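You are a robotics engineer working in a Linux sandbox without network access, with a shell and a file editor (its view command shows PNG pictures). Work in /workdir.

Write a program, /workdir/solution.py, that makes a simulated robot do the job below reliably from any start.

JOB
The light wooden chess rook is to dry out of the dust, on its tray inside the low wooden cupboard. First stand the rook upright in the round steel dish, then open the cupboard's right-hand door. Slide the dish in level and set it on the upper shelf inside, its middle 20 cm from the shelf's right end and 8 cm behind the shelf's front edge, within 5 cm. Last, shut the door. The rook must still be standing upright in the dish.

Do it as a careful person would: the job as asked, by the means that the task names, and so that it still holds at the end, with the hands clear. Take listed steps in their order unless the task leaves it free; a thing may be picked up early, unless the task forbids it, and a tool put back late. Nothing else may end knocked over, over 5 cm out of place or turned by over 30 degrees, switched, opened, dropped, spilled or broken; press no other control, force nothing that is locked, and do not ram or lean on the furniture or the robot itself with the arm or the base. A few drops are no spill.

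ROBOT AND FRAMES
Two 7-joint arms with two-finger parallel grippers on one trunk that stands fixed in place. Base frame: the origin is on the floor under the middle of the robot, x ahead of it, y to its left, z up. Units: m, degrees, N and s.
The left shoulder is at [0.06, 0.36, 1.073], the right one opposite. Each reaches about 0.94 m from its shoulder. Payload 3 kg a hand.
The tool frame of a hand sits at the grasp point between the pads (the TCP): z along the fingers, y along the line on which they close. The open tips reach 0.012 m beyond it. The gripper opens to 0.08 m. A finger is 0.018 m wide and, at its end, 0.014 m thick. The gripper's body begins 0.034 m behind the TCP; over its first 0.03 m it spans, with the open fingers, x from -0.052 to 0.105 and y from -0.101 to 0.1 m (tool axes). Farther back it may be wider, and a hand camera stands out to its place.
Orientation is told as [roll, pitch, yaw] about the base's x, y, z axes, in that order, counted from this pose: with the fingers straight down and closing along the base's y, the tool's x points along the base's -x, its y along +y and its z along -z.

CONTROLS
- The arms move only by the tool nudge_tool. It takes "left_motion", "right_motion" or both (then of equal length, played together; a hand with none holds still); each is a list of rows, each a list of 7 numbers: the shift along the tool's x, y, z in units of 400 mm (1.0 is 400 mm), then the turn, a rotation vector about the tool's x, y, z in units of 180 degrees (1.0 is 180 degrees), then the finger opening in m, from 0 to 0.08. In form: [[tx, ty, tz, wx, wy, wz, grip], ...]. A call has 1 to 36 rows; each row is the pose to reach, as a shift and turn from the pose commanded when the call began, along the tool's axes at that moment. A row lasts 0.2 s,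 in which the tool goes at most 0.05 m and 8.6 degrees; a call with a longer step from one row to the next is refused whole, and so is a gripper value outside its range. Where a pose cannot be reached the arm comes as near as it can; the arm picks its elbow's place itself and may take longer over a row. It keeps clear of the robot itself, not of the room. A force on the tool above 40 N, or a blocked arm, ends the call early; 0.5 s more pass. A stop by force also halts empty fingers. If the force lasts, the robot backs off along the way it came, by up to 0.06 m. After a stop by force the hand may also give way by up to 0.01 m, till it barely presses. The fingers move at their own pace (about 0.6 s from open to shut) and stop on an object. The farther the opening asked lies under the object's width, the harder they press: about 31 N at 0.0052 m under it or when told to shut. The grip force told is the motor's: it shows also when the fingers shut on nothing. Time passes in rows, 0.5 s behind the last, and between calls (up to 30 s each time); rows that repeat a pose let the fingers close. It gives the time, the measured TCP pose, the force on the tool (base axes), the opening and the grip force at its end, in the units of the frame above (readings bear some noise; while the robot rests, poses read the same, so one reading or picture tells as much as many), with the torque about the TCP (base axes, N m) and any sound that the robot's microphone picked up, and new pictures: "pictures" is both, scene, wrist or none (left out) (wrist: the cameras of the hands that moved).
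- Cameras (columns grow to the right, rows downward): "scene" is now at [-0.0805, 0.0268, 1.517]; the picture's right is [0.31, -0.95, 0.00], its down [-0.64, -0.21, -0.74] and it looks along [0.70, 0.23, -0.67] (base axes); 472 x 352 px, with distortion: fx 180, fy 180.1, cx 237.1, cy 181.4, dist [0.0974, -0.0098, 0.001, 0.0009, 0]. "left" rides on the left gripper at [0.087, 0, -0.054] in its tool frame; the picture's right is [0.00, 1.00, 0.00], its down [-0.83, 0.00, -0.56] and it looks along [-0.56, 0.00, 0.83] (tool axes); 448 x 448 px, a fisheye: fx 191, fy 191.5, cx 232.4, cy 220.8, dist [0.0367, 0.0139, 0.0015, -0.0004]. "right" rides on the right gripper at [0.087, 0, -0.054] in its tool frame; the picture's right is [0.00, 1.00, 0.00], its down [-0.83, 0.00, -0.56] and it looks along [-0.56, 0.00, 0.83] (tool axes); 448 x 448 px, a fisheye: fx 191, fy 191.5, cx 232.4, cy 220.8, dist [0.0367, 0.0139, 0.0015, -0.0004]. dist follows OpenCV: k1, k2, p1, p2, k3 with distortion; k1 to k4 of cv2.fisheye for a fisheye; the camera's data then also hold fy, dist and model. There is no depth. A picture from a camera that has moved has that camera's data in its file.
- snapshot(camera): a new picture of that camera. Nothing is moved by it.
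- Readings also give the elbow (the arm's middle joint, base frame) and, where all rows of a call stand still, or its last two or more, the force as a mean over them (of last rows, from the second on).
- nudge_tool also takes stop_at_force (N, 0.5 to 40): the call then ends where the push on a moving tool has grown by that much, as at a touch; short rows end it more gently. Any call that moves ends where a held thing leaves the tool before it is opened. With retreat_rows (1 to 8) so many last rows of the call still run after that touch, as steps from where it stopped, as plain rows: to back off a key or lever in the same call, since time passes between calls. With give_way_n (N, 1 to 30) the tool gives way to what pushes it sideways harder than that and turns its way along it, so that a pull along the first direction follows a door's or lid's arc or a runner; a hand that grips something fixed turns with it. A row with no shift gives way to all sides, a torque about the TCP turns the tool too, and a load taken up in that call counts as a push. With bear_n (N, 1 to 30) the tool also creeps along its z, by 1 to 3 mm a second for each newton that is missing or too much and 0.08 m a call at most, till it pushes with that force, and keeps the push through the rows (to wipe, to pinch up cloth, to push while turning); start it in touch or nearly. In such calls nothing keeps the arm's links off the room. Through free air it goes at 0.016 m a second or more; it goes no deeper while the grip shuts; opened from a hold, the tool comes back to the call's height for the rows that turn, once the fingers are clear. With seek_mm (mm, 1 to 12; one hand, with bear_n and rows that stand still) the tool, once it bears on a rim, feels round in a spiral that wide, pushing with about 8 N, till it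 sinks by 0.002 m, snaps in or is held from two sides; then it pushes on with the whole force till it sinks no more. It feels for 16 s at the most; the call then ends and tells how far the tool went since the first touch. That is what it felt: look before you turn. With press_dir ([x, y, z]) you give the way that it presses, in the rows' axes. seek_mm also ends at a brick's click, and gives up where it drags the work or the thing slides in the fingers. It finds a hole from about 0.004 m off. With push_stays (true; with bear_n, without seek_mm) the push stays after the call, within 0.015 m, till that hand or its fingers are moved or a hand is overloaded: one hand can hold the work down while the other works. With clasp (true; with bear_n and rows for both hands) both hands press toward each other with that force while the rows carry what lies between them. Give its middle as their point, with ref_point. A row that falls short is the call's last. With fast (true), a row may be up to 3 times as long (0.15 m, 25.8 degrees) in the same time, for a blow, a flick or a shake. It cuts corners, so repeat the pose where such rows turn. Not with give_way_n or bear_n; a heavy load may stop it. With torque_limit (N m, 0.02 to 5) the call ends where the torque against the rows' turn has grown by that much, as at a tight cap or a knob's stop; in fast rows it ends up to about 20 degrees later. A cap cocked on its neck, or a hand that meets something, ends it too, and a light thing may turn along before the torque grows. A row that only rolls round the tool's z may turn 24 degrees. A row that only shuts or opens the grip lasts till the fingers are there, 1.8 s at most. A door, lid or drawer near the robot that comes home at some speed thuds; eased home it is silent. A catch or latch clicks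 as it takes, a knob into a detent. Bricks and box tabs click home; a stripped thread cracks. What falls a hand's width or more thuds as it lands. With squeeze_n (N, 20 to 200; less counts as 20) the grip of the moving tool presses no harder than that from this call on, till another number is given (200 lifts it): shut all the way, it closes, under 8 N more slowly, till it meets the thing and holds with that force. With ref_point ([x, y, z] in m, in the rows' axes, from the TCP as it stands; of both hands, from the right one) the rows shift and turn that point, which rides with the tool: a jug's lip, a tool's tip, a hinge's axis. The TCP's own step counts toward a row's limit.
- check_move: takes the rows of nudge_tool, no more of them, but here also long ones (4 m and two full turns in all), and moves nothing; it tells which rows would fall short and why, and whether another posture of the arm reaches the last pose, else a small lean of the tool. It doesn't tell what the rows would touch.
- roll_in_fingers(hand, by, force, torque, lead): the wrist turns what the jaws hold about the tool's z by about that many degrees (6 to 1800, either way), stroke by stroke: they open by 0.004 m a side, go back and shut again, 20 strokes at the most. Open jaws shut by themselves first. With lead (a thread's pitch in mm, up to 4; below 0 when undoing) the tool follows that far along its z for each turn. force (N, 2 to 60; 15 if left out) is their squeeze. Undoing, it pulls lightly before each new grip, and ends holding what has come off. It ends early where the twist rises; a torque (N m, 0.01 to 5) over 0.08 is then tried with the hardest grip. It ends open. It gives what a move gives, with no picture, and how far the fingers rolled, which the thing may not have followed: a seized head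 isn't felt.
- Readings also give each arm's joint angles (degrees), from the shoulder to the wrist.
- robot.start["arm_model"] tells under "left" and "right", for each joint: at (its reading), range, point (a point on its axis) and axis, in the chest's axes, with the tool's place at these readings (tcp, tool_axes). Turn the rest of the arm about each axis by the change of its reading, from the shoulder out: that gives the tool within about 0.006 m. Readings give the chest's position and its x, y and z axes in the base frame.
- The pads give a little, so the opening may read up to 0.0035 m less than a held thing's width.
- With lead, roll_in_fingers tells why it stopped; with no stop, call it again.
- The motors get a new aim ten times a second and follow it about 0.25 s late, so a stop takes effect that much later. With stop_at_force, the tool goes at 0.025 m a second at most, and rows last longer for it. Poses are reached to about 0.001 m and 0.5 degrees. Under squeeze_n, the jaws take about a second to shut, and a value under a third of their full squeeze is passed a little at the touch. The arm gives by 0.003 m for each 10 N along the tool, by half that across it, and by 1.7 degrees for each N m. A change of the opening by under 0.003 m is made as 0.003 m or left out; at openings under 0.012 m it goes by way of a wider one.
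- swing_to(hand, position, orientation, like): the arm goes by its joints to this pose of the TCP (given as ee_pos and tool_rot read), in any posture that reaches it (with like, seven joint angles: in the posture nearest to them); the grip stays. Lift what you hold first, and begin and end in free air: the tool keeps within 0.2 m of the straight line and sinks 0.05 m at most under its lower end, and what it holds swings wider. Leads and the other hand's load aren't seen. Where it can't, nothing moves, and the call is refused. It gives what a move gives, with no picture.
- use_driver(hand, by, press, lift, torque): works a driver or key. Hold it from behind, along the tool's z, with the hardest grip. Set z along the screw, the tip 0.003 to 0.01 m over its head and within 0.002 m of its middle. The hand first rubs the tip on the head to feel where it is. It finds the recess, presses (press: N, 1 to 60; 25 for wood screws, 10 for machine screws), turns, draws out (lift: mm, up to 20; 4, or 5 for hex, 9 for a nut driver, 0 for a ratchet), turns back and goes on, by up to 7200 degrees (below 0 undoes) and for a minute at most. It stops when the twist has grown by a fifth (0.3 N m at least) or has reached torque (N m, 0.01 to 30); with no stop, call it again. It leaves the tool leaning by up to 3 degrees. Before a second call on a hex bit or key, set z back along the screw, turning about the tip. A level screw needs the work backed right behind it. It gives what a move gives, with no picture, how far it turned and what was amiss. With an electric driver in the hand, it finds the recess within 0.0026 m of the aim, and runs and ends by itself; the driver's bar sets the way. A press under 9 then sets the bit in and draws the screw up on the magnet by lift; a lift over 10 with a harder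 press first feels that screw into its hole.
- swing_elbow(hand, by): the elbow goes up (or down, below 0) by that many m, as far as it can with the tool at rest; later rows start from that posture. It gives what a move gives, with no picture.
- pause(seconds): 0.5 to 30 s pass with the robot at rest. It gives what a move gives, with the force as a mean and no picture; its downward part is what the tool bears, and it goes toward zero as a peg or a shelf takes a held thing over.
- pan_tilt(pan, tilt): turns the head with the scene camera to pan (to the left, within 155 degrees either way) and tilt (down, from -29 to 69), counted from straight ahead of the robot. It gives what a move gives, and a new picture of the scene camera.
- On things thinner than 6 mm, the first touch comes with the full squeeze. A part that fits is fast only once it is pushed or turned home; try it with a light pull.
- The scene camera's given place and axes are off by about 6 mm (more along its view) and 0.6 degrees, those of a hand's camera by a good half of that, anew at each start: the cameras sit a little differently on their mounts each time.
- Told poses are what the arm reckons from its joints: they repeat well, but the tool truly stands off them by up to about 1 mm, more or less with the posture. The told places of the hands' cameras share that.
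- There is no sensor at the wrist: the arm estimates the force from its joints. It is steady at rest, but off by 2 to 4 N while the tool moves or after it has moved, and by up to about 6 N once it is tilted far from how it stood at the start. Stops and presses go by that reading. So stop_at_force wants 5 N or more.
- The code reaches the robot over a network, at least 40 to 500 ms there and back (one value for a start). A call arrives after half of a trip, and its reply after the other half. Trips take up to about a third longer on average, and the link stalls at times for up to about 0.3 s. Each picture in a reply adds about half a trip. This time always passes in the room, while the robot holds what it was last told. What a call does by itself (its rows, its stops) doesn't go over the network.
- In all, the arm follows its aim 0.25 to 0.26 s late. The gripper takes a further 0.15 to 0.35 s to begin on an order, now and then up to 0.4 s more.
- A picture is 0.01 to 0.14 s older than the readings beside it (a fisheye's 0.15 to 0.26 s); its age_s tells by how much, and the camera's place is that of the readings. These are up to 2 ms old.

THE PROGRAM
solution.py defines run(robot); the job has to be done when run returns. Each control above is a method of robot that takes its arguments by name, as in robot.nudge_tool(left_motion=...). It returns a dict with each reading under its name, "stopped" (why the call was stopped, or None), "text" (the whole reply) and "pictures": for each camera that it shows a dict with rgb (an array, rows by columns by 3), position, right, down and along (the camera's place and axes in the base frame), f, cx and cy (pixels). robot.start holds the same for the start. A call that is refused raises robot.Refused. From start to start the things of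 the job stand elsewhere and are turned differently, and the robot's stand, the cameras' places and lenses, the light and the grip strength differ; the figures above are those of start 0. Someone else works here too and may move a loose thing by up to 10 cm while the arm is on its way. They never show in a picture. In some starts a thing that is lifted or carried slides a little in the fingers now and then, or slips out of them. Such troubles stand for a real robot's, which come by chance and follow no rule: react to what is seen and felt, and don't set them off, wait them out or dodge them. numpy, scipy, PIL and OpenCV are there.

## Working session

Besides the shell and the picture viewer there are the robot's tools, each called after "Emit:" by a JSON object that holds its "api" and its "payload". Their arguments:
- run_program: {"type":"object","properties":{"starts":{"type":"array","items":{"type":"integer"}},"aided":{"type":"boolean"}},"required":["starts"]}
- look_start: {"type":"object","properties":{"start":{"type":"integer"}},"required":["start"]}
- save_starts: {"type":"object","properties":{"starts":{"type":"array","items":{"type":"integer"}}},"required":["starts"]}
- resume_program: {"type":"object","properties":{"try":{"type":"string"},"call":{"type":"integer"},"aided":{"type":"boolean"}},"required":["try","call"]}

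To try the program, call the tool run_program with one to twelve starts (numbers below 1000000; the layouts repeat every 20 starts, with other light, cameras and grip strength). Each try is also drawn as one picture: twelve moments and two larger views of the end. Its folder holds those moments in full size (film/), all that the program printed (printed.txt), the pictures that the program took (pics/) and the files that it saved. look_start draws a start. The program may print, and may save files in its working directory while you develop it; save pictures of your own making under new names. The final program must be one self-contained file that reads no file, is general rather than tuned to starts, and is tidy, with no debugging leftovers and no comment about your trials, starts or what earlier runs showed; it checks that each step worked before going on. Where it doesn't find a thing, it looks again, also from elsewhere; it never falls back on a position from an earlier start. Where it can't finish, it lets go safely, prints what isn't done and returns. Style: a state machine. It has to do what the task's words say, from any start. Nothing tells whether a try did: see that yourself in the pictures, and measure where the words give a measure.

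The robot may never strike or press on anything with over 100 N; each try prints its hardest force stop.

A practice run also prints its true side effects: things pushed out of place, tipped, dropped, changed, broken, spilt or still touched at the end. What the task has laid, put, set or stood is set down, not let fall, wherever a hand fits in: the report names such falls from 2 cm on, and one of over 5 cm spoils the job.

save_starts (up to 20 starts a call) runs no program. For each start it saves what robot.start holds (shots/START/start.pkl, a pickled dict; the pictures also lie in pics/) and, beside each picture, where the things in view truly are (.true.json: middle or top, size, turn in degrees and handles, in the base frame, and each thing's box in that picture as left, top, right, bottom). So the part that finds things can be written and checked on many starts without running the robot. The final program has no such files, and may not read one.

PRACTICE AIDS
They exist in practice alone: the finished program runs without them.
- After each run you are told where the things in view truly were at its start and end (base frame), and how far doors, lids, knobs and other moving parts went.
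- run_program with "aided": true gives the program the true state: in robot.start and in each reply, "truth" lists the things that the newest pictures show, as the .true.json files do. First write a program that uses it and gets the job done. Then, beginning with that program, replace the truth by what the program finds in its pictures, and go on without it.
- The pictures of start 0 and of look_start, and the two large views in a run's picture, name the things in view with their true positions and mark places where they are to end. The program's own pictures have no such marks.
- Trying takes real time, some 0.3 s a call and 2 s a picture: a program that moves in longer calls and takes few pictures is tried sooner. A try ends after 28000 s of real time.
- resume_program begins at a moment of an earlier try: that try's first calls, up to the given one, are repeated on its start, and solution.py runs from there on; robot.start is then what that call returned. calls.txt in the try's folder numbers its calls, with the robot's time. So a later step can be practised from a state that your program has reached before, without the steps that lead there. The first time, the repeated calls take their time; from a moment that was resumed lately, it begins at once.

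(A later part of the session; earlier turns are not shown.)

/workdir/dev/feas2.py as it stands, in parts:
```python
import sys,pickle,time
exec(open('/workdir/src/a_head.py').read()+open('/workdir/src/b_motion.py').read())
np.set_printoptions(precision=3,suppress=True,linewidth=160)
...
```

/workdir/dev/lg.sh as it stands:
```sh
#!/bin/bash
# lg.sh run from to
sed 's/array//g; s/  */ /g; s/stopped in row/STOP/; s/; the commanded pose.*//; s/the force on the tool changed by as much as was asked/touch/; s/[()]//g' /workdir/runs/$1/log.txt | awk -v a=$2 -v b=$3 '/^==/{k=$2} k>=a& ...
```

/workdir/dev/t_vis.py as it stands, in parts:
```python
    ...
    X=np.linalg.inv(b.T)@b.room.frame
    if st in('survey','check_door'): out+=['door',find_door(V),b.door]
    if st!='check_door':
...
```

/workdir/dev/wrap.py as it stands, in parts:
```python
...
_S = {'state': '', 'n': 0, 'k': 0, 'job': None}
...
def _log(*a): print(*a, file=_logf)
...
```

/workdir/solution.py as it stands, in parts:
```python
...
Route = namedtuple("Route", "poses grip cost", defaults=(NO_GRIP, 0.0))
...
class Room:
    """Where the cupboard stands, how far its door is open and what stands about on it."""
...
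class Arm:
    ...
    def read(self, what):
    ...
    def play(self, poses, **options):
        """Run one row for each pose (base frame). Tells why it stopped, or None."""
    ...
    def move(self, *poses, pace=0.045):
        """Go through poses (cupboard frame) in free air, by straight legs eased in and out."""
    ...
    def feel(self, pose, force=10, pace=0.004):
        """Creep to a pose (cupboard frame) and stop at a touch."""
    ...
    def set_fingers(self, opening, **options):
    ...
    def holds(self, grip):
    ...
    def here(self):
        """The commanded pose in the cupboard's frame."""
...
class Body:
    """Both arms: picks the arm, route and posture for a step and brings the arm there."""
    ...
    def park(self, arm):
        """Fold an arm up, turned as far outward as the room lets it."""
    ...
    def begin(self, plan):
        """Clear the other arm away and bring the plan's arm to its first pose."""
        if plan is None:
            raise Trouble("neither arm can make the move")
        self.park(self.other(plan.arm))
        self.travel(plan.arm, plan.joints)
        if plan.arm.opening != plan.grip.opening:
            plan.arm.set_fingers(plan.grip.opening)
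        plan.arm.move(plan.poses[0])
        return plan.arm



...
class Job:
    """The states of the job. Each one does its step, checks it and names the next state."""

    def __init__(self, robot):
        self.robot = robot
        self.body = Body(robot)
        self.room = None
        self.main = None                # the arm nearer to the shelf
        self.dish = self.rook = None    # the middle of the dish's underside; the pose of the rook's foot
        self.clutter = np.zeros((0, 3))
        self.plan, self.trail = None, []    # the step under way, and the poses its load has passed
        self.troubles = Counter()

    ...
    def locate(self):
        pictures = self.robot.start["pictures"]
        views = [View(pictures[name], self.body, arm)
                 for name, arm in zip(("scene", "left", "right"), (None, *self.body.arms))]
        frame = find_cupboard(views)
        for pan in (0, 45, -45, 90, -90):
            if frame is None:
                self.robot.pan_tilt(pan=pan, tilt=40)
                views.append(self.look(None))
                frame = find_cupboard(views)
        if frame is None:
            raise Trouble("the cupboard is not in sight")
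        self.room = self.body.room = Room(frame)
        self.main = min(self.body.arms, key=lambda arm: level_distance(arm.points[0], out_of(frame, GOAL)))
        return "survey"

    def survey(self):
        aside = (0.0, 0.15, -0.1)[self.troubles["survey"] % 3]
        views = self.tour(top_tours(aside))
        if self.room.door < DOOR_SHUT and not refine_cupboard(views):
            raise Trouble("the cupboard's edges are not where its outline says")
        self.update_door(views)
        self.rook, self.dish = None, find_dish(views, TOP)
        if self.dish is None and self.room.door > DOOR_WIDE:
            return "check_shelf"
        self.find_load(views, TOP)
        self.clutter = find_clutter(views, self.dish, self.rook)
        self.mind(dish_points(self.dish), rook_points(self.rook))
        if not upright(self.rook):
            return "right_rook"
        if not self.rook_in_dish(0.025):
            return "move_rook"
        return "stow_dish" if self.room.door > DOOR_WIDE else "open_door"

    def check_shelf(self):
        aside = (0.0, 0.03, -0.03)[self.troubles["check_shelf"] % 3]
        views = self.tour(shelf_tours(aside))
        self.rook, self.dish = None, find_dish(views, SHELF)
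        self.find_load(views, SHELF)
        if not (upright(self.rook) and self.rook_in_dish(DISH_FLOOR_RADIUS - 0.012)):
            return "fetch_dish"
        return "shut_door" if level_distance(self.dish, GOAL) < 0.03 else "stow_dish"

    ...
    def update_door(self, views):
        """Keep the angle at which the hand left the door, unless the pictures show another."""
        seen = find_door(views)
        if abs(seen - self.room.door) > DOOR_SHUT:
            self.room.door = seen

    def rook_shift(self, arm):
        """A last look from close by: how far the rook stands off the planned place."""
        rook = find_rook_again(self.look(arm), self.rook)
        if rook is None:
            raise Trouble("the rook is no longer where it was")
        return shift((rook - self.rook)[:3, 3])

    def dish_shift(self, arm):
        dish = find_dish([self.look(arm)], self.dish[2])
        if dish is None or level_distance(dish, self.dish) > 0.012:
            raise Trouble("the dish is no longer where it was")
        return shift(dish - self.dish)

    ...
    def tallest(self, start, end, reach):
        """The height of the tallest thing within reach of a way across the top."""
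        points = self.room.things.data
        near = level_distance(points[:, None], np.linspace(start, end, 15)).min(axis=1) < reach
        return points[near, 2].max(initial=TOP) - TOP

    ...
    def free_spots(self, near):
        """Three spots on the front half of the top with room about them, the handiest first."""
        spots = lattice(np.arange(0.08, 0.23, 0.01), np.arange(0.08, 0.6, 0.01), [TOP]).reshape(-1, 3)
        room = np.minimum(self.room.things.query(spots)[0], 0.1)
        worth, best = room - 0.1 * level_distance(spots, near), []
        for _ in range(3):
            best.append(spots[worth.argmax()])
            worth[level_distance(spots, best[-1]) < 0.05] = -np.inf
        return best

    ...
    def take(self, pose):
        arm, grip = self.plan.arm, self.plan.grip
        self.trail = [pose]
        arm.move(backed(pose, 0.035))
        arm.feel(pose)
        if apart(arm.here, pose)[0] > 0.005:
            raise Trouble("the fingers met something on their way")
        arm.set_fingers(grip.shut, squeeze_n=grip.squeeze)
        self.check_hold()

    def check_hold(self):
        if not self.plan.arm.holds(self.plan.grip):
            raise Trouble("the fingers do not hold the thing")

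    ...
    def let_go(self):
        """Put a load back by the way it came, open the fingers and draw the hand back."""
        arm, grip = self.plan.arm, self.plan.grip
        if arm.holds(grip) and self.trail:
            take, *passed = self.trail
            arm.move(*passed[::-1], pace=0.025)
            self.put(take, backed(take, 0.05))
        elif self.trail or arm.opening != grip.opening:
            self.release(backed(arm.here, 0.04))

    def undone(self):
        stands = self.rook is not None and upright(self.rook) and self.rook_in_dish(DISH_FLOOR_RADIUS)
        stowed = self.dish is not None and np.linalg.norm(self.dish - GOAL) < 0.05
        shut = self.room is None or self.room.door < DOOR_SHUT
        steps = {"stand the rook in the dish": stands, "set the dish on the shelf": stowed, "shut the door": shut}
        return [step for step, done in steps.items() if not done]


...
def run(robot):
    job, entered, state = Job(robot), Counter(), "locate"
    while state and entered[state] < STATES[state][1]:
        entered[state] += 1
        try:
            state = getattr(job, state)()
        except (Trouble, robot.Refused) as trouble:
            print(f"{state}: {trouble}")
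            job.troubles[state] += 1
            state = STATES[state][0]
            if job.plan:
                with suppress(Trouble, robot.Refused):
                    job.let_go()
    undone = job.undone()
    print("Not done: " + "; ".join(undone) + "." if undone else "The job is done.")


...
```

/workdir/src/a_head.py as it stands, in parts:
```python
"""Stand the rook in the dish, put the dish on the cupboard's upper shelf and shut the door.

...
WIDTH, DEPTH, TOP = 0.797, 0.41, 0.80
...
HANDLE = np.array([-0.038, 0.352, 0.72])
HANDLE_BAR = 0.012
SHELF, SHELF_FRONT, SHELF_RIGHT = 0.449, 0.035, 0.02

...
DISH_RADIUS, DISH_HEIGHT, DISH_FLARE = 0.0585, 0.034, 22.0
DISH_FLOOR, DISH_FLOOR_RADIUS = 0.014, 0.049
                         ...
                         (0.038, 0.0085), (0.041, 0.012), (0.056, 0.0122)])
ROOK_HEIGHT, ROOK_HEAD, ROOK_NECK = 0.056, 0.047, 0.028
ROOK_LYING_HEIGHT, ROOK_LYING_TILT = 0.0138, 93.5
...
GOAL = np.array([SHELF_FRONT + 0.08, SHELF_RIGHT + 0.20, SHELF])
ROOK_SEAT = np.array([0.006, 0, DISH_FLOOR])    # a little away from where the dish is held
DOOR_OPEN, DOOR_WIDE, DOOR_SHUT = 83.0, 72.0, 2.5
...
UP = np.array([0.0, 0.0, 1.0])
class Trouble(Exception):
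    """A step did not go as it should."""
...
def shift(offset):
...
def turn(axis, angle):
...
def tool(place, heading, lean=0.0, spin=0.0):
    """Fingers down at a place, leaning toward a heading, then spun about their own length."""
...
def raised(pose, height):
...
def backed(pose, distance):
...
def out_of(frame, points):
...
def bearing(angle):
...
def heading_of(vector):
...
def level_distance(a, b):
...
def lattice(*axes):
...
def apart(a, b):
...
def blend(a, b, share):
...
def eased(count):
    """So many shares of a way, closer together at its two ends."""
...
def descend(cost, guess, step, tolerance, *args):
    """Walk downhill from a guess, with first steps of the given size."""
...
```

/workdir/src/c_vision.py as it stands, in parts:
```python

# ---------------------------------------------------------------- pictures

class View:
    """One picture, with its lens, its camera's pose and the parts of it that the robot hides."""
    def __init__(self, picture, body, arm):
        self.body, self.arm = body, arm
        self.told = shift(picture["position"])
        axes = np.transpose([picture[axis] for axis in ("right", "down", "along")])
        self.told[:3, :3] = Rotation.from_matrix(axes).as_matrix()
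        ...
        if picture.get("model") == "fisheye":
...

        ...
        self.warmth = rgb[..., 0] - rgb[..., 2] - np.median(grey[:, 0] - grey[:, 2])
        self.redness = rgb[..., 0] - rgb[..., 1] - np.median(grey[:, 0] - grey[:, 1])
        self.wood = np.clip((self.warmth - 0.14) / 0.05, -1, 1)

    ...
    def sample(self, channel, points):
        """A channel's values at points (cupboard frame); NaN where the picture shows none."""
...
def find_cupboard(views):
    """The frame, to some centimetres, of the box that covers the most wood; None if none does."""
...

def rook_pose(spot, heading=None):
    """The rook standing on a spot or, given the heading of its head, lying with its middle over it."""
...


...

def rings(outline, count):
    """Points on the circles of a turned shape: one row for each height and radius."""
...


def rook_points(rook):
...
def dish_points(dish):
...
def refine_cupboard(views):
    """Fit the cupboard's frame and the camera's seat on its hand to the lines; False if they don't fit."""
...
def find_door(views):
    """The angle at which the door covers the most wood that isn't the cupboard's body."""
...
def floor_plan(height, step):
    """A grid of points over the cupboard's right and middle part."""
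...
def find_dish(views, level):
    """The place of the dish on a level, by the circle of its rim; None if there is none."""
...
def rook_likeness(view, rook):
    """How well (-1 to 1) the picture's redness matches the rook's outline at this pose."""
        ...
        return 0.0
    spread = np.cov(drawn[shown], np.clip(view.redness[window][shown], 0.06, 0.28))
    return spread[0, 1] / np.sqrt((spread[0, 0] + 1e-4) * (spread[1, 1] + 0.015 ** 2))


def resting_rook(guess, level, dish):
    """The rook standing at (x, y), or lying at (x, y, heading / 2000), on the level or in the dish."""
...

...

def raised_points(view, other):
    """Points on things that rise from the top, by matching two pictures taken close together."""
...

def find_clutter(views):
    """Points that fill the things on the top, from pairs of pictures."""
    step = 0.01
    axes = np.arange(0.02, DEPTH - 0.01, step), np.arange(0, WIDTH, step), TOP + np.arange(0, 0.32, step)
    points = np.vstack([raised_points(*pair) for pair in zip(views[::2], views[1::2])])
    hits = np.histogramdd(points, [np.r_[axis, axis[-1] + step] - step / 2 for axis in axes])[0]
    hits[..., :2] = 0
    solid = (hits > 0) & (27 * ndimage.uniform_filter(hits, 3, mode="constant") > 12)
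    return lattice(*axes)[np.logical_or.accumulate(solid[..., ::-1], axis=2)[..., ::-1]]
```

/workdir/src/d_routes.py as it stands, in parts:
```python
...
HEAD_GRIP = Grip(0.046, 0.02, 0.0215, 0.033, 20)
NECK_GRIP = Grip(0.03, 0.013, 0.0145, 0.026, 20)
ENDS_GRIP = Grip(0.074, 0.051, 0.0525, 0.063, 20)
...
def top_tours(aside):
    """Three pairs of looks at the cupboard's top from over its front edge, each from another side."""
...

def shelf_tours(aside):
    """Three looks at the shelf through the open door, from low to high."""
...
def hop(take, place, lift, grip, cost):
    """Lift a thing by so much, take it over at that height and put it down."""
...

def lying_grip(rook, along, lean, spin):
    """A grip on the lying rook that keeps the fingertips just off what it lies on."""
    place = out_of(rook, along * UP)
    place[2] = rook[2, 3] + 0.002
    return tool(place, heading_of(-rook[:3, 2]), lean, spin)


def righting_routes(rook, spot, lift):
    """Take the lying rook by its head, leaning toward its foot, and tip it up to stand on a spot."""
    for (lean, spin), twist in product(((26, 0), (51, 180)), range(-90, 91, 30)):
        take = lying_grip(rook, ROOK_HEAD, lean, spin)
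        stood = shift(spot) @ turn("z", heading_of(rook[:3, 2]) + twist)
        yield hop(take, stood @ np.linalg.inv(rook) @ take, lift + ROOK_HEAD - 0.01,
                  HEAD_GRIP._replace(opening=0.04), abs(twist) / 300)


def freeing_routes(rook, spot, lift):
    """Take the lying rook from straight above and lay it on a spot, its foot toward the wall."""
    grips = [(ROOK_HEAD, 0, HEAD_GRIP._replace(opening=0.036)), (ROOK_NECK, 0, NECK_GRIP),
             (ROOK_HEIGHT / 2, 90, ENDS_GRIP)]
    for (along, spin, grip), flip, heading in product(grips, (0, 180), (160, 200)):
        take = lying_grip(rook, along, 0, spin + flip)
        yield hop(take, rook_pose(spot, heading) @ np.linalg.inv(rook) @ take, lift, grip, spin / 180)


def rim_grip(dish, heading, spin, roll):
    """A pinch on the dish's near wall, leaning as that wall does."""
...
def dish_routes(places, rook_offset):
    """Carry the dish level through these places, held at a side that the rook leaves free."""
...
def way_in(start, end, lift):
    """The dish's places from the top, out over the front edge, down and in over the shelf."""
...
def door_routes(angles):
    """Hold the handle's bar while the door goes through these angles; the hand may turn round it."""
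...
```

View /workdir/dev/m1.png

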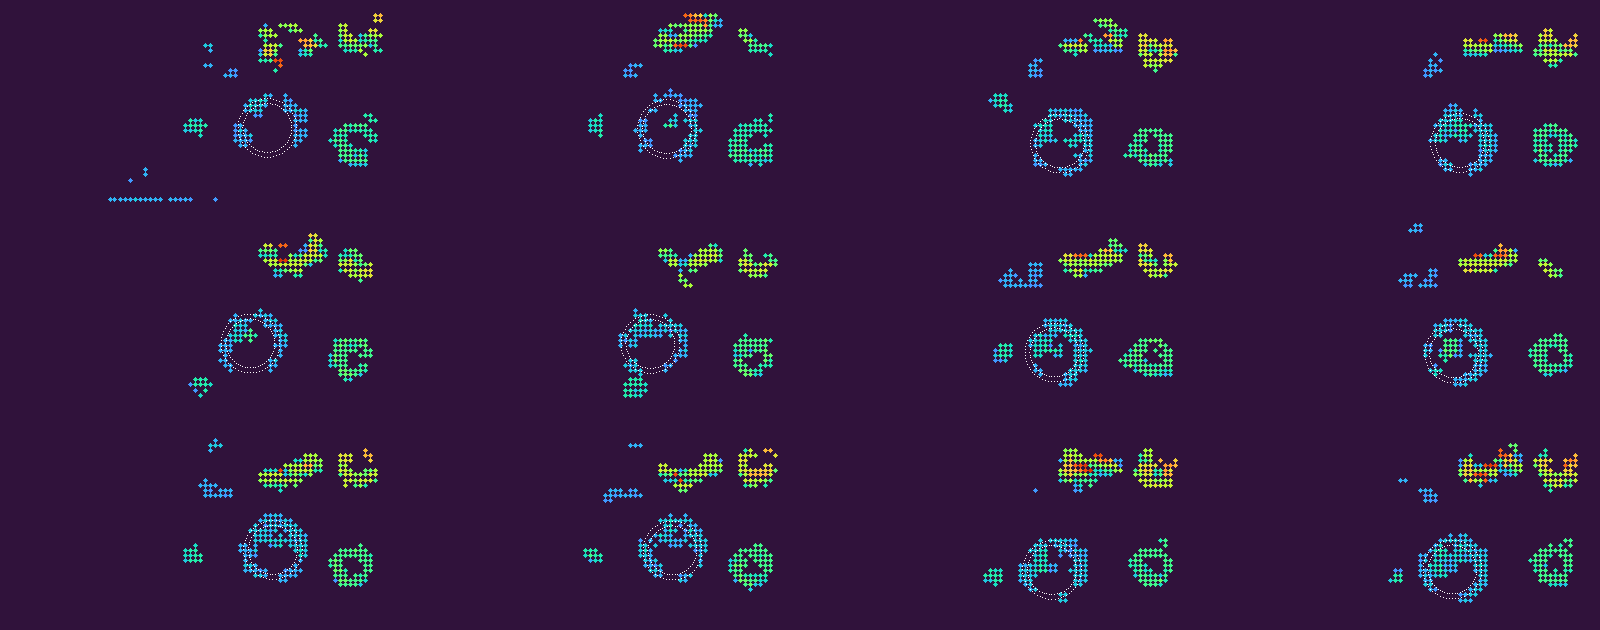

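```bash
cd /workdir && python - <<'EOF'
p='/workdir/src/c_vision.py'; s=open(p).read()
a=s.index("def rook_pose"); b=s.index("def rings")
s=s[:a]+'''def lying_rook(spot, heading, tilt=ROOK_LYING_TILT):
    """The pose of the rook's foot when it lies with its middle over a spot, head toward a heading."""
    return (shift(spot + ROOK_LYING_HEIGHT * UP) @ turn("z", heading) @ turn("y", tilt)
            @ shift(-ROOK_HEIGHT / 2 * UP))


def tilt_of(rook):
    return np.degrees(np.arccos(rook[2, 2]))


def upright(rook):
    return rook is not None and tilt_of(rook) < 15


def middle_of(rook):
    return out_of(rook, ROOK_HEIGHT / 2 * UP)


'''+s[b:]
a=s.index("def resting_rook"); b=s.index("def raised_points")
s=s[:a]+'''def red_spots(views, level):
    """The places on a level where the pictures agree on something small and reddish."""
    grid = floor_plan(level + 0.022, 0.003)
    blobs = 0
    for view in views:
        red = np.nan_to_num(view.sample(view.redness, grid), nan=view.redness.min())
        blobs = blobs + ndimage.gaussian_filter(red, 2) - ndimage.gaussian_filter(red, 6)
    peaks = np.flatnonzero(blobs == ndimage.maximum_filter(blobs, 7))
    return grid.reshape(-1, 3)[peaks[np.argsort(-blobs.flat[peaks])[:12]]]


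def find_rook(views, level, dish):
    """The pose of the rook's foot on a level or in the dish; None if the pictures show no rook."""
    degrees_per_m = 2000

    def pose(guess):
        """A guess is x and y if it stands; a heading too if it lies; height and tilt too if it leans."""
        spot = np.array([*guess[:2], level])
        if len(guess) == 5:
            return lying_rook(spot + guess[3] * UP, *degrees_per_m * guess[[2, 4]])
        if level_distance(spot, dish) < DISH_FLOOR_RADIUS:
            spot[2] += DISH_FLOOR
        return lying_rook(spot, degrees_per_m * guess[2]) if len(guess) == 3 else shift(spot)

    def cost(guess):
        return 0.04 * (len(guess) == 5) - np.mean([rook_likeness(view, pose(guess)) for view in views])

    def fitted(guesses, count):
        return [descend(cost, guess, 0.004, 0.0003) for guess in sorted(guesses, key=cost)[:count]]

    spots = red_spots(views, level)
    lying = [np.r_[(spot + along * bearing(heading))[:2], heading / degrees_per_m]
             for spot, heading, along in product(spots, range(0, 360, 30), (-0.015, 0, 0.015))]
    fits = fitted(lying, 6)
    leaning = [np.r_[fit.x[:2], fit.x[2] + flip / degrees_per_m, 0.02, tilt / degrees_per_m]
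               for fit, flip, tilt in product(fits, (0, 180), (65, 90, 115))
               if level_distance(fit.x, dish) < DISH_RADIUS + ROOK_HEIGHT / 2]
    fits += [fit for fit in fitted(leaning, 4) if not upright(pose(fit.x))]
    fits += fitted(spots[:, :2], 3)
    best = min(fits, key=lambda fit: fit.fun)
    find_rook.fits = fits
    return pose(best.x) if best.fun < -0.6 else None


def find_rook_again(view, rook):
    """How far the rook is off a pose if it is still about there, else None."""
    def cost(offset):
        return 500 * offset @ offset - rook_likeness(view, shift([*offset, 0]) @ rook)

    best = descend(cost, np.zeros(2), 0.003, 0.0002)
    find_rook_again.best = best
    return np.array([*best.x, 0]) if best.fun < -0.55 and np.linalg.norm(best.x) < 0.012 else None


'''+s[b:]
s=s.replace("np.clip(view.redness[window][shown], 0.06, 0.28)","view.redness[window][shown]")
s=s.replace("self.redness = rgb[..., 0] - rgb[..., 1] - np.median(grey[:, 0] - grey[:, 1])","self.redness = np.clip(rgb[..., 0] - rgb[..., 1] - np.median(grey[:, 0] - grey[:, 1]), 0.06, 0.28)")
a=s.index("def find_clutter")
s=s[:a]+'''def find_clutter(views):
    """Points that fill the things on the top, from pairs of pictures; under flat things, a layer."""
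    step = 0.01
    axes = np.arange(0.04, DEPTH - 0.01, step), np.arange(0.02, WIDTH, step), TOP + np.arange(-step, 0.3, step)
    space = lattice(*axes)
    points = np.vstack([raised_points(*pair) for pair in zip(views[::2], views[1::2])])
    hits = np.histogramdd(points, [np.r_[axis, axis[-1] + step] - step / 2 for axis in axes])[0]
    hits[..., axes[2] < TOP + 0.015] = 0
    solid = (hits > 0) & (27 * ndimage.uniform_filter(hits, 3, mode="constant") > 12)
    # The hand hides the tops of tall things, so these count as filling the whole height.
    solid[..., -1] = solid[..., axes[2] > TOP + 0.13].any(axis=2)
    warmth = np.array([view.sample(view.warmth, space[:, :, 1]) for view in views])
    bare = np.any(np.abs(warmth - np.nanmedian(warmth)) < 0.08, axis=0)
    solid[..., 0] = ndimage.binary_opening(~bare, np.ones((2, 2)))
    return space[np.logical_or.accumulate(solid[..., ::-1], axis=2)[..., ::-1]]
'''
open(p,'w').write(s)

p='/workdir/src/d_routes.py'; s=open(p).read()
s=s.replace('''def shelf_tours''','''def close_tours(middle):
    """Three looks at a place on the top from close above, the hand turning between them."""
    for heading, height, back, way in product((-40, 0, 40), (0.12, 0.15), (0, 0.03, 0.06, 0.1), (1, -1)):
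        place = (min(middle[0], DEPTH / 2) - back, middle[1], TOP + height)
        yield Route([tool(place, heading + way * side) for side in (-65, 0, 65)],
                    cost=abs(heading) / 200 + 10 * (height + back))


def shelf_tours''')
a=s.index("def lying_grip"); b=s.index("def rim_grip")
s=s[:a]+'''def lying_grip(rook, along, lean, spin):
    """A grip on the fallen rook that keeps the fingertips just off what it lies on."""
    place = out_of(rook, along * UP)
    place[2] = max(place[2], rook_points(rook)[:, 2].min() + 0.018)
    return tool(place, heading_of(-rook[:3, 2]), lean, spin)


def righting_routes(rook, spot, lift):
    """Take the fallen rook by its head, leaning toward its foot, and tip it up to stand on a spot."""
    for (last_lean, spin), twist in product(((67, 0), (42, 180)), range(-90, 91, 30)):
        take = lying_grip(rook, ROOK_HEAD, max(tilt_of(rook) - last_lean, 0), spin)
        stood = shift(spot) @ turn("z", heading_of(rook[:3, 2]) + twist)
        yield hop(take, stood @ np.linalg.inv(rook) @ take, lift + ROOK_HEAD,
                  HEAD_GRIP._replace(opening=0.04), abs(twist) / 300)


def freeing_routes(rook, spot, lift):
    """Take the fallen rook from straight above and lay it on a spot, its foot toward the wall."""
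    grips = [(ROOK_HEAD, 0, HEAD_GRIP._replace(opening=0.036)), (ROOK_HEIGHT / 2, 0, NECK_GRIP),
             (ROOK_HEIGHT / 2, 90, ENDS_GRIP)]
    for (along, spin, grip), flip, heading in product(grips, (0, 180), (160, 200)):
        take = lying_grip(rook, along, 0, spin + flip)
        yield hop(take, lying_rook(spot, heading) @ np.linalg.inv(rook) @ take, lift + 0.03, grip, spin / 180)


'''+s[b:]
a=s.index("def hop"); b=s.index("def lying_grip")
s=s[:a]+'''def hop(take, place, height, grip, cost):
    """Lift a thing till the tool is so high above the top, take it over and put it down."""
    lifted, over = (raised(pose, max(TOP + height - pose[2, 3], 0.012)) for pose in (take, place))
    return Route([backed(take, 0.06), take, lifted, over, place, backed(place, 0.06)], grip, cost)


def standing_routes(rook, spot, lift):
    """Take the standing rook by its head to a spot."""
    for heading, twist, lean in product(range(-180, 180, 15), (-30, 0, 30), (0, 15)):
        yield hop(tool(rook[:3, 3] + ROOK_HEAD * UP, heading, lean),
                  tool(spot + ROOK_HEAD * UP, heading + twist, lean),
                  lift + ROOK_HEAD, HEAD_GRIP, abs(heading) / 300 + abs(twist) / 200 + lean / 20)


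'''+s[b:]
open(p,'w').write(s)

p='/workdir/src/a_head.py'; s=open(p).read()
s=s.replace("ROOK_HEIGHT, ROOK_HEAD, ROOK_NECK = 0.056, 0.047, 0.028","ROOK_HEIGHT, ROOK_HEAD = 0.056, 0.047").replace("HANDLE_BAR = 0.012\n","")
open(p,'w').write(s)
EOF
cat > src/e_job.py <<'EOF'


# ---------------------------------------------------------------- the job

class Job:
    """The states of the job. Each one does its step, checks it and names the next state."""

    def __init__(self, robot):
        self.robot = robot
        self.body = Body(robot)
        self.room = None
        self.main = None                    # the arm nearer to the shelf
        self.dish = self.rook = None        # the middle of the dish's underside; the pose of the rook's foot
        self.clutter = np.zeros((0, 3))     # points that fill the other things on the top
        self.plan, self.trail = None, []    # the step under way, and the poses that its load has passed
        self.troubles = Counter()

    # States that look.

    def locate(self):
        pictures = self.robot.start["pictures"]
        views = [View(pictures[name], self.body, arm)
                 for name, arm in zip(("scene", "left", "right"), (None, *self.body.arms))]
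        frame = find_cupboard(views)
        for pan in (0, 45, -45, 90, -90):
            if frame is None:
                views.append(View(self.robot.pan_tilt(pan=pan, tilt=40)["pictures"]["scene"], self.body, None))
                frame = find_cupboard(views)
        if frame is None:
            raise Trouble("the cupboard is not in sight")
        self.room = self.body.room = Room(frame)
        self.main = min(self.body.arms, key=lambda arm: level_distance(arm.points[0], out_of(frame, GOAL)))
        return "survey"

    def survey(self):
        views = self.tour(top_tours(self.in_turn("survey", 0.0, 0.12, -0.08)))
        if self.room.door < DOOR_SHUT and not refine_cupboard(views):
            raise Trouble("the cupboard's edges are not where its outline says")
        self.clutter = find_clutter(views)
        self.update_door(views)
        self.rook, self.dish = None, find_dish(views[::2], TOP)
        if self.dish is None and self.room.door > DOOR_WIDE:
            return "check_shelf"
        self.need(self.dish, "dish")
        self.rook = find_rook(views[::2], TOP, self.dish)
        return self.next_step() if upright(self.rook) else "search"

    def search(self):
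        aside = self.in_turn("search", (0.04, 0.05, 0), (0.03, 0.22, 0), (0, -0.1, 0))
        views = self.tour(close_tours(self.dish + aside if self.rook is None else middle_of(self.rook)))
        dish = find_dish(views, TOP)
        self.dish = self.dish if dish is None else dish
        self.rook = find_rook(views, TOP, self.dish)
        self.need(self.rook, "rook")
        return self.next_step()

    def check_shelf(self):
        views = self.tour(shelf_tours(self.in_turn("check_shelf", 0.0, 0.03, -0.03)))
        self.rook, self.dish = None, find_dish(views, SHELF)
        self.need(self.dish, "dish")
        self.rook = find_rook(views, SHELF, self.dish)
        self.need(self.rook, "rook")
        if not self.rook_in_dish(DISH_FLOOR_RADIUS):
            return "fetch_dish"
        return "shut_door" if level_distance(self.dish, GOAL) < 0.03 else "stow_dish"

    def check_door(self):
        self.update_door(self.tour(top_tours(0.0)))
        return "shut_door" if self.room.door > DOOR_SHUT else "retire"

    # States that act.

    def move_rook(self):
        self.mind(rook=False)
        spot = self.dish + ROOK_SEAT
        arm = self.begin(standing_routes(self.rook, spot, self.tallest(self.rook[:3, 3], spot, 0.02) + 0.009))
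        _, take, lifted, *rest = self.plan.poses
        moved = self.rook_shift(arm)
        self.take(moved @ take)
        self.rook = None
        self.carry(moved @ lifted, rest[0])
        self.put(*self.follow_dish(np.array(rest)))
        return "survey"

    def right_rook(self):
        self.mind(rook=False)
        middle = middle_of(self.rook)
        ways = [(spot, self.tallest(middle, spot, 0.05) + 0.015) for spot in self.free_spots(middle)]
        routes = [route for way in ways for route in righting_routes(self.rook, *way)]
        plan = self.choose(routes)
        if plan is None or plan.crowded or self.in_turn("right_rook", False, False, True):
            routes = [route for way in ways for route in freeing_routes(self.rook, *way)]
        self.transfer(self.rook_shift(self.begin(routes)))
        return "survey"

    def open_door(self):
        self.swing_door(DOOR_OPEN)
        self.release(self.plan.poses[-1])
        return "survey"

    def stow_dish(self):
        self.mind(dish=False, rook=False)
        if self.dish[2] < (SHELF + TOP) / 2:
            self.carry_dish([self.dish, self.dish + 0.012 * UP, GOAL + 0.012 * UP, GOAL])
        else:
            self.carry_dish(way_in(self.dish, GOAL, self.lift_from(self.dish)))
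        return "check_shelf"

    def fetch_dish(self):
        self.mind(dish=False, rook=False)
        spot = self.free_spots(GOAL)[0]
        self.carry_dish(way_in(spot, self.dish, self.lift_from(spot))[::-1])
        return "survey"

    def shut_door(self):
        self.swing_door(0.0)
        self.plan.arm.feel(turn("z", -0.4) @ self.plan.poses[-2], force=25, pace=0.001)
        self.release(self.plan.poses[-1])
        return "check_door"

    def retire(self):
        self.body.park(self.plan.arm)

    # Looking and judging.

    def in_turn(self, state, *choices):
        """Another choice each time that a state has met trouble."""
        return choices[self.troubles[state] % len(choices)]

    def look(self, arm):
        return View(self.robot.snapshot(camera=arm.name)["pictures"][arm.name], self.body, arm)

    def tour(self, routes):
        self.mind()
        arm = self.begin(routes)
        views = [self.look(arm)]
        for pose in self.plan.poses[1:]:
            arm.move(pose)
            views.append(self.look(arm))
        return views

    @staticmethod
    def need(thing, name):
        if thing is None:
            raise Trouble(f"the {name} is not in sight")

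    def update_door(self, views):
        """Keep the angle at which the hand left the door, unless the pictures show another."""
        seen = find_door(views)
        if abs(seen - self.room.door) > DOOR_SHUT:
            self.room.door = seen

    def rook_shift(self, arm):
        """A last look from close by: how far the rook is off the planned place."""
        offset = find_rook_again(self.look(arm), self.rook)
        if offset is None:
            raise Trouble("the rook is no longer where it was")
        return shift(offset)

    def dish_shift(self, arm):
        dish = find_dish([self.look(arm)], self.dish[2])
        if dish is None or level_distance(dish, self.dish) > 0.012:
            raise Trouble("the dish is no longer where it was")
        return shift(dish - self.dish)

    def rook_in_dish(self, within):
        return upright(self.rook) and level_distance(self.rook[:3, 3], self.dish) < within

    def next_step(self):
        """Drop the dish and the rook from the clutter, and go on from how they stand."""
        own = cKDTree(rook_points(self.rook)[:, :2]).query(self.clutter[:, :2])[0] < 0.022
        own |= level_distance(self.clutter, self.dish) < DISH_RADIUS + 0.025
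        self.clutter = self.clutter[~own]
        self.mind()
        if not upright(self.rook):
            return "right_rook"
        if not self.rook_in_dish(0.025):
            return "move_rook"
        return "stow_dish" if self.room.door > DOOR_WIDE else "open_door"

    # What stands in the way.

    def mind(self, dish=True, rook=True):
        """Set the things that the arms keep clear of."""
        points = [self.clutter]
        if dish and self.dish is not None:
            points.append(dish_points(self.dish))
        if rook and self.rook is not None:
            points.append(rook_points(self.rook))
        self.room.things = cKDTree(np.vstack(points))

    def tallest(self, start, end, reach):
        """The height of the tallest thing within reach of a way across the top."""
        points = self.room.things.data
        near = level_distance(points[:, None], np.linspace(start, end, 15)).min(axis=1) < reach
        return points[near, 2].max(initial=TOP) - TOP

    def lift_from(self, dish):
        return self.tallest(dish, way_in(dish, GOAL, 0)[2], DISH_RADIUS - 0.005) + 0.018

    def free_spots(self, near):
        """Three spots on the front half of the top with room about them, the handiest first."""
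        spots = lattice(np.arange(0.09, 0.23, 0.01), np.arange(0.08, 0.6, 0.01), [TOP]).reshape(-1, 3)
        room = np.minimum(self.room.things.query(spots + 0.03 * UP)[0], 0.1)
        worth, best = room - 0.1 * level_distance(spots, near), []
        for _ in range(3):
            best.append(spots[worth.argmax()])
            worth[level_distance(spots, best[-1]) < 0.05] = -np.inf
        return best

    # Handling.

    def choose(self, routes):
        """The main arm's camera is the calibrated one, so that arm is asked first."""
        return self.body.plan(routes, arms=[self.main]) or self.body.plan(routes)

    def begin(self, routes, doors=None):
        """Choose one of the routes and bring its arm to its start."""
        plan = self.body.plan(list(routes), doors) if doors else self.choose(list(routes))
        self.mind()
        if plan is None:
            raise Trouble("neither arm can make the move")
        self.plan = plan
        return self.body.begin(plan)

    def take(self, pose):
        arm, grip = self.plan.arm, self.plan.grip
        self.trail = [pose]
        arm.move(backed(pose, 0.04))
        arm.feel(pose)
        if apart(arm.here, pose)[0] > 0.005:
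            raise Trouble("the fingers met something on their way")
        arm.set_fingers(grip.shut, squeeze_n=grip.squeeze)
        self.check_hold()

    def check_hold(self):
        if not self.plan.arm.holds(self.plan.grip):
            raise Trouble("the fingers do not hold the thing")

    def carry(self, *poses):
        for pose in poses:
            self.plan.arm.move(pose, pace=0.025)
            self.trail.append(pose)
            self.check_hold()

    def follow_dish(self, poses):
        """Bring the held rook over the dish as it stands now; gives the poses to put it and to leave."""
        arm = self.plan.arm
        for _ in range(3):
            dish = find_dish([self.look(arm)], TOP)
            self.need(dish, "dish")
            moved, self.dish = dish - self.dish, dish
            poses = shift(moved) @ poses
            if np.linalg.norm(moved) < 0.012:
                self.carry(poses[0])
                return poses[1:]
            self.mind()
            plan = self.body.plan([Route([arm.here, *poses], self.plan.grip)], arms=[arm])
            if plan is None or plan.crowded:
                break
            self.carry(poses[0])
        raise Trouble("the dish is no longer where it was")

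    def lower(self, place):
        """Lower the load till it touches something; tells whether that was at its place."""
        arm = self.plan.arm
        arm.feel(raised(place, 0.008), force=8)
        touched = arm.feel(raised(arm.here, -0.018), force=6, pace=0.001)
        self.check_hold()
        return touched and apart(arm.here, place)[0] < 0.01

    def put(self, place, away):
        if not self.lower(place):
            raise Trouble("the load does not come to stand where it should")
        self.release(away)

    def release(self, away):
        self.trail = []
        self.plan.arm.set_fingers(self.plan.grip.opening)
        self.plan.arm.move(away, pace=0.02)

    def transfer(self, moved):
        _, take, lifted, *way, place, away = self.plan.poses
        self.take(moved @ take)
        self.carry(moved @ lifted, *way)
        self.put(place, away)

    def carry_dish(self, places):
        self.transfer(self.dish_shift(self.begin(dish_routes(places, middle_of(self.rook) - self.dish))))
        self.dish, self.rook = places[-1], shift(places[-1] - self.dish) @ self.rook

    def swing_door(self, goal):
        start = self.room.door
        angles = list(np.linspace(start, goal, 9))
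        arm = self.begin(door_routes(angles), [start, *angles, goal])
        self.take(self.plan.poses[1])
        self.trail = []
        first, last = turn("z", -start) @ self.plan.poses[1], turn("z", -goal) @ self.plan.poses[-2]
        stopped = arm.play([self.room.frame @ turn("z", start + share * (goal - start))
                            @ blend(first, last, share) for share in eased(36)])
        self.check_hold()
        if stopped:
            self.room.door = max(heading_of(arm.here[:3, 3]) % 360 - heading_of(HANDLE), 0.0)
            raise Trouble(stopped)
        self.room.door = goal

    def let_go(self):
        """Put a load back by the way it came, open the fingers and draw the hand back."""
        arm, grip = self.plan.arm, self.plan.grip
        if self.trail and arm.holds(grip):
            take, *passed = self.trail
            try:
                arm.move(*passed[::-1], pace=0.025)
                self.lower(take)
            except Trouble:
                if arm.holds(grip):
                    raise
        if self.trail or arm.opening == grip.shut != grip.opening:
            self.release(backed(arm.here, 0.04))

    def undone(self):
        steps = {"stand the rook in the dish": self.rook_in_dish(DISH_FLOOR_RADIUS),
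                 "set the dish on the shelf": self.dish is not None and np.linalg.norm(self.dish - GOAL) < 0.05,
                 "shut the door": self.room is None or self.room.door < DOOR_SHUT}
        return [step for step, done in steps.items() if not done]


# For each state: where to go on when it meets trouble, and how often it may be entered.
STATES = {"locate": (None, 1), "survey": ("survey", 30), "search": ("search", 20),
          "move_rook": ("survey", 10), "right_rook": ("survey", 14), "open_door": ("survey", 4),
          "stow_dish": ("survey", 8), "check_shelf": ("survey", 8), "fetch_dish": ("survey", 3),
          "shut_door": ("check_door", 4), "check_door": ("check_door", 5), "retire": (None, 1)}


def run(robot):
    job, entered, state = Job(robot), Counter(), "locate"
    while state and entered[state] < STATES[state][1]:
        entered[state] += 1
        try:
            state = getattr(job, state)()
        except (Trouble, robot.Refused) as trouble:
            print(f"{state}: {trouble}")
            job.troubles[state] += 1
            state = STATES[state][0]
            try:
                if job.plan:
                    job.let_go()
            except (Trouble, robot.Refused) as worse:
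                print(f"letting go: {worse}")
                state = None
    undone = job.undone()
    print("Not done: " + "; ".join(undone) + "." if undone else "The job is done.")
EOF
cat > dev/topple.py <<'EOF'

def _HOOK(job, name, nxt):
    """dev only: tip the rook over somewhere, to practise the recovery"""
    if nxt == 'open_door' and _S.get('tips', 0) >= _TIPS: return nxt if _WHOLE else None
    if name not in ('survey', 'search') or nxt not in ('move_rook', 'open_door') or _S.get('tips', 0) >= _TIPS: return nxt
    _S['tips'] = _S.get('tips', 0) + 1
    rnd = np.random.default_rng(int(job.robot.start['pictures']['scene']['rgb'].sum()) + _S['tips'])
    for _ in range(40):
        job.mind(rook=False)
        inside = rnd.uniform() < 0.4
        spot = job.dish + (rnd.uniform(0, .028) if inside else rnd.uniform(.08, .14)) * bearing(rnd.uniform(0, 360)) + inside * DISH_FLOOR * UP
        h = rnd.uniform(0, 360); end = spot + .07 * bearing(h)
        if not (.11 < spot[0] < .26 and .11 < end[0] < .3): continue
        edge = spot + .0155 * bearing(h)
        tip = shift(edge + .004 * UP) @ turn('z', h) @ turn('y', 40) @ turn('z', -h) @ shift(-edge)
        routes = [hop(tool(job.rook[:3, 3] + ROOK_HEAD * UP, h0), tip @ tool(spot + ROOK_HEAD * UP, h + d), .095, HEAD_GRIP, abs(h0) / 300) for h0 in range(-90, 91, 30) for d in (0, 180, 20, -20)]
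        plan = job.body.plan(routes, arms=[job.main])
        if plan and not plan.crowded: break
    else: return nxt
    _log('   TOPPLE', inside, spot, h)
    arm = job.begin(routes); _, take, lifted, over, place, away = job.plan.poses
    m = job.rook_shift(arm); job.take(m @ take); job.carry(m @ lifted, over); arm.feel(place, force=6); job.release(away)
    job.rook = None
    return 'survey'
EOF
(cat src/*.py dev/wrap.py dev/topple.py; echo "_TIPS=2; _WHOLE=True") > solution.py; python -c "import ast;ast.parse(open('solution.py').read())"
```

```text
(no output)
```

Emit:
{"api": "run_program", "payload": {"starts": [1,8,12,19], "aided": true}}

```text
start 1: the program ran to its end; ended at 662 s after 392 calls; force stops 0; side effects: none; picture: runs/013_start1/film.png
truly, at the start (base frame, m): chess rook middle [0.586, 0.568, 0.828], turned -100.0 degrees; parts dish top [0.692, 0.465, 0.814], turned 37.0 degrees; right paint cupboard door middle [0.627, 0.309, 0.441], turned to 0.0 degrees (shut 0.0, open 108.0); steel parts dish middle [0.692, 0.465, 0.817], turned 37.0 degrees; duster middle [0.479, 0.744, 0.803], its own corners [[0.254, 0.73, 0.803], [0.491, 0.518, 0.803], [0.703, 0.757, 0.804], [0.467, 0.967, 0.806]], 100% lying open; spray bottle trigger middle [0.811, 0.58, 1.025], turned to -0.0 degrees (shut 0.0, open 20.0); lid middle [0.785, 0.318, 0.863], turned -30.0 degrees
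truly, at the end (base frame, m): right paint cupboard door middle [0.627, 0.309, 0.441], turned to -0.0 degrees (shut 0.0, open 108.0); duster middle [0.479, 0.744, 0.803], its own corners [[0.254, 0.73, 0.803], [0.491, 0.518, 0.803], [0.703, 0.757, 0.804], [0.467, 0.967, 0.806]], 100% lying open
truly, parts that move: right paint cupboard door turns from 0 (shut) to 108 (open) degrees: 0 at the start, 0 to 83.1 on the way, -0 at the end; spray bottle trigger turns from 0 (shut) to 20 (open) degrees: -0 at the start, -0 to -0 on the way, -0 at the end; left outlet switch turns from -12 (shut) to 12 (open) degrees: -12 at the start, -12 to -12 on the way, -12 at the end; left paint cupboard door turns from 0 (shut) to 108 (open) degrees: 0 at the start, 0 to 0 on the way, 0 at the end
right_rook: the rook is no longer where it was
right_rook: the rook is no longer where it was
right_rook: stopped in row 1 (left hand): the held thing left the tool; the commanded pose is now the measured one
The job is done.

start 8: the program ran to its end; ended at 673 s after 322 calls; force stops 0; side effects: none; picture: runs/013_start8/film.png
truly, at the start (base frame, m): chess rook middle [0.605, 0.737, 0.828], turned -106.0 degrees; parts dish top [0.732, 0.632, 0.814], turned 64.0 degrees; right paint cupboard door middle [0.662, 0.486, 0.441], turned to 0.0 degrees (shut 0.0, open 108.0); steel parts dish middle [0.732, 0.632, 0.817], turned 64.0 degrees
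truly, at the end (base frame, m): right paint cupboard door middle [0.662, 0.486, 0.441], turned to -0.0 degrees (shut 0.0, open 108.0); top paint cupboard shelf top [0.668, 0.775, 0.449], turned -45.0 degrees
truly, parts that move: right paint cupboard door turns from 0 (shut) to 108 (open) degrees: 0 at the start, 0 to 83 on the way, -0 at the end; spray bottle trigger turns from 0 (shut) to 20 (open) degrees: -0 at the start, -0 to -0 on the way, -0 at the end; left paint cupboard door turns from 0 (shut) to 108 (open) degrees: 0 at the start, 0 to 0 on the way, 0 at the end
right_rook: the fingers met something on their way
The job is done.

start 12: the program ran to its end; ended at 540 s after 313 calls; force stops 0; side effects: none; picture: runs/013_start12/film.png
truly, at the start (base frame, m): chess rook middle [0.598, 0.486, 0.828], turned -105.0 degrees; parts dish top [0.624, 0.348, 0.814], turned 63.0 degrees; right paint cupboard door middle [0.591, 0.203, 0.441], turned to 0.0 degrees (shut 0.0, open 108.0); steel parts dish middle [0.624, 0.348, 0.817], turned 63.0 degrees; duster middle [0.444, 0.637, 0.803], its own corners [[0.218, 0.624, 0.803], [0.456, 0.412, 0.803], [0.668, 0.651, 0.804], [0.431, 0.861, 0.806]], 100% lying open; spray bottle trigger middle [0.776, 0.474, 1.025], turned to -0.0 degrees (shut 0.0, open 20.0); sanding block middle [0.707, 0.537, 0.815], turned 35.0 degrees; spray bottle middle [0.806, 0.453, 0.935], turned -35.0 degrees; lid middle [0.75, 0.212, 0.863], turned -30.0 degrees; white paint pot middle [0.75, 0.212, 0.833], turned -30.0 degrees
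truly, at the end (base frame, m): chess rook middle [0.627, 0.351, 0.842], turned 116.0 degrees; parts dish top [0.624, 0.348, 0.814], turned 62.0 degrees; right paint cupboard door middle [0.564, -0.061, 0.441], turned to 83.5 degrees (shut 0.0, open 108.0); steel parts dish middle [0.624, 0.348, 0.817], turned 62.0 degrees; spray bottle trigger middle [0.776, 0.474, 1.025], turned to -0.0 degrees (shut 0.0, open 20.0); lid middle [0.75, 0.212, 0.863], turned -30.0 degrees; sanding block middle [0.707, 0.537, 0.815], turned 35.0 degrees; duster middle [0.444, 0.637, 0.803], its own corners [[0.218, 0.624, 0.803], [0.456, 0.412, 0.803], [0.668, 0.651, 0.804], [0.431, 0.861, 0.806]], 100% lying open; white paint pot middle [0.75, 0.212, 0.833], turned -30.0 degrees; spray bottle middle [0.806, 0.453, 0.935], turned -35.0 degrees; lid middle [0.898, 0.346, 1.01], turned -45.0 degrees; water bottle middle [0.898, 0.346, 0.906], turned -45.0 degrees
truly, parts that move: right paint cupboard door turns from 0 (shut) to 108 (open) degrees: 0 at the start, 0 to 83.5 on the way, 83.5 at the end; spray bottle trigger turns from 0 (shut) to 20 (open) degrees: -0 at the start, -0 to -0 on the way, -0 at the end; left outlet switch turns from -12 (shut) to 12 (open) degrees: -12 at the start, -12 to -12 on the way, -12 at the end; left paint cupboard door turns from 0 (shut) to 108 (open) degrees: 0 at the start, 0 to 0 on the way, 0 at the end
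stow_dish: neither arm can make the move
stow_dish: neither arm can make the move
stow_dish: neither arm can make the move
stow_dish: neither arm can make the move
stow_dish: neither arm can make the move
stow_dish: neither arm can make the move
stow_dish: neither arm can make the move
stow_dish: neither arm can make the move
Not done: set the dish on the shelf; shut the door.

start 19: the program ran to its end; ended at 240 s after 168 calls; force stops 0; side effects: none; picture: runs/013_start19/film.png
truly, at the start (base frame, m): chess rook middle [0.668, -0.022, 0.828], turned -127.0 degrees; parts dish top [0.756, -0.126, 0.814], turned 5.0 degrees; right paint cupboard door middle [0.612, -0.224, 0.441], turned to 0.0 degrees (shut 0.0, open 108.0); steel parts dish middle [0.756, -0.126, 0.817], turned 5.0 degrees; lid middle [0.73, -0.33, 0.863], turned -75.0 degrees
truly, at the end (base frame, m): chess rook middle [0.759, -0.141, 0.842], turned -75.0 degrees; parts dish top [0.756, -0.126, 0.814], turned 5.0 degrees; right paint cupboard door middle [0.612, -0.224, 0.441], turned to 0.0 degrees (shut 0.0, open 108.0); steel parts dish middle [0.756, -0.126, 0.817], turned 5.0 degrees; duster middle [0.815, 0.187, 0.803], its own corners [[0.646, 0.337, 0.803], [0.664, 0.019, 0.803], [0.983, 0.038, 0.804], [0.964, 0.354, 0.806]], 100% lying open; sanding block middle [0.93, -0.07, 0.815], turned -10.0 degrees; spray bottle trigger middle [0.934, -0.164, 1.025], turned to -0.0 degrees (shut 0.0, open 20.0); spray bottle middle [0.94, -0.2, 0.935], turned -80.0 degrees; lid middle [0.73, -0.33, 0.863], turned -75.0 degrees; white paint pot middle [0.73, -0.33, 0.833], turned -75.0 degrees
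truly, parts that move: right paint cupboard door turns from 0 (shut) to 108 (open) degrees: 0 at the start, 0 to 0 on the way, 0 at the end; spray bottle trigger turns from 0 (shut) to 20 (open) degrees: -0 at the start, -0 to -0 on the way, -0 at the end
survey: stopped in row 4 (right hand): the held thing left the tool; the commanded pose is now the measured one
move_rook: the rook is no longer where it was
move_rook: stopped in row 8 (right hand): the held thing left the tool; the commanded pose is now the measured one
open_door: neither arm can make the move
open_door: neither arm can make the move
open_door: neither arm can make the move
open_door: neither arm can make the move
Not done: set the dish on the shelf.
```

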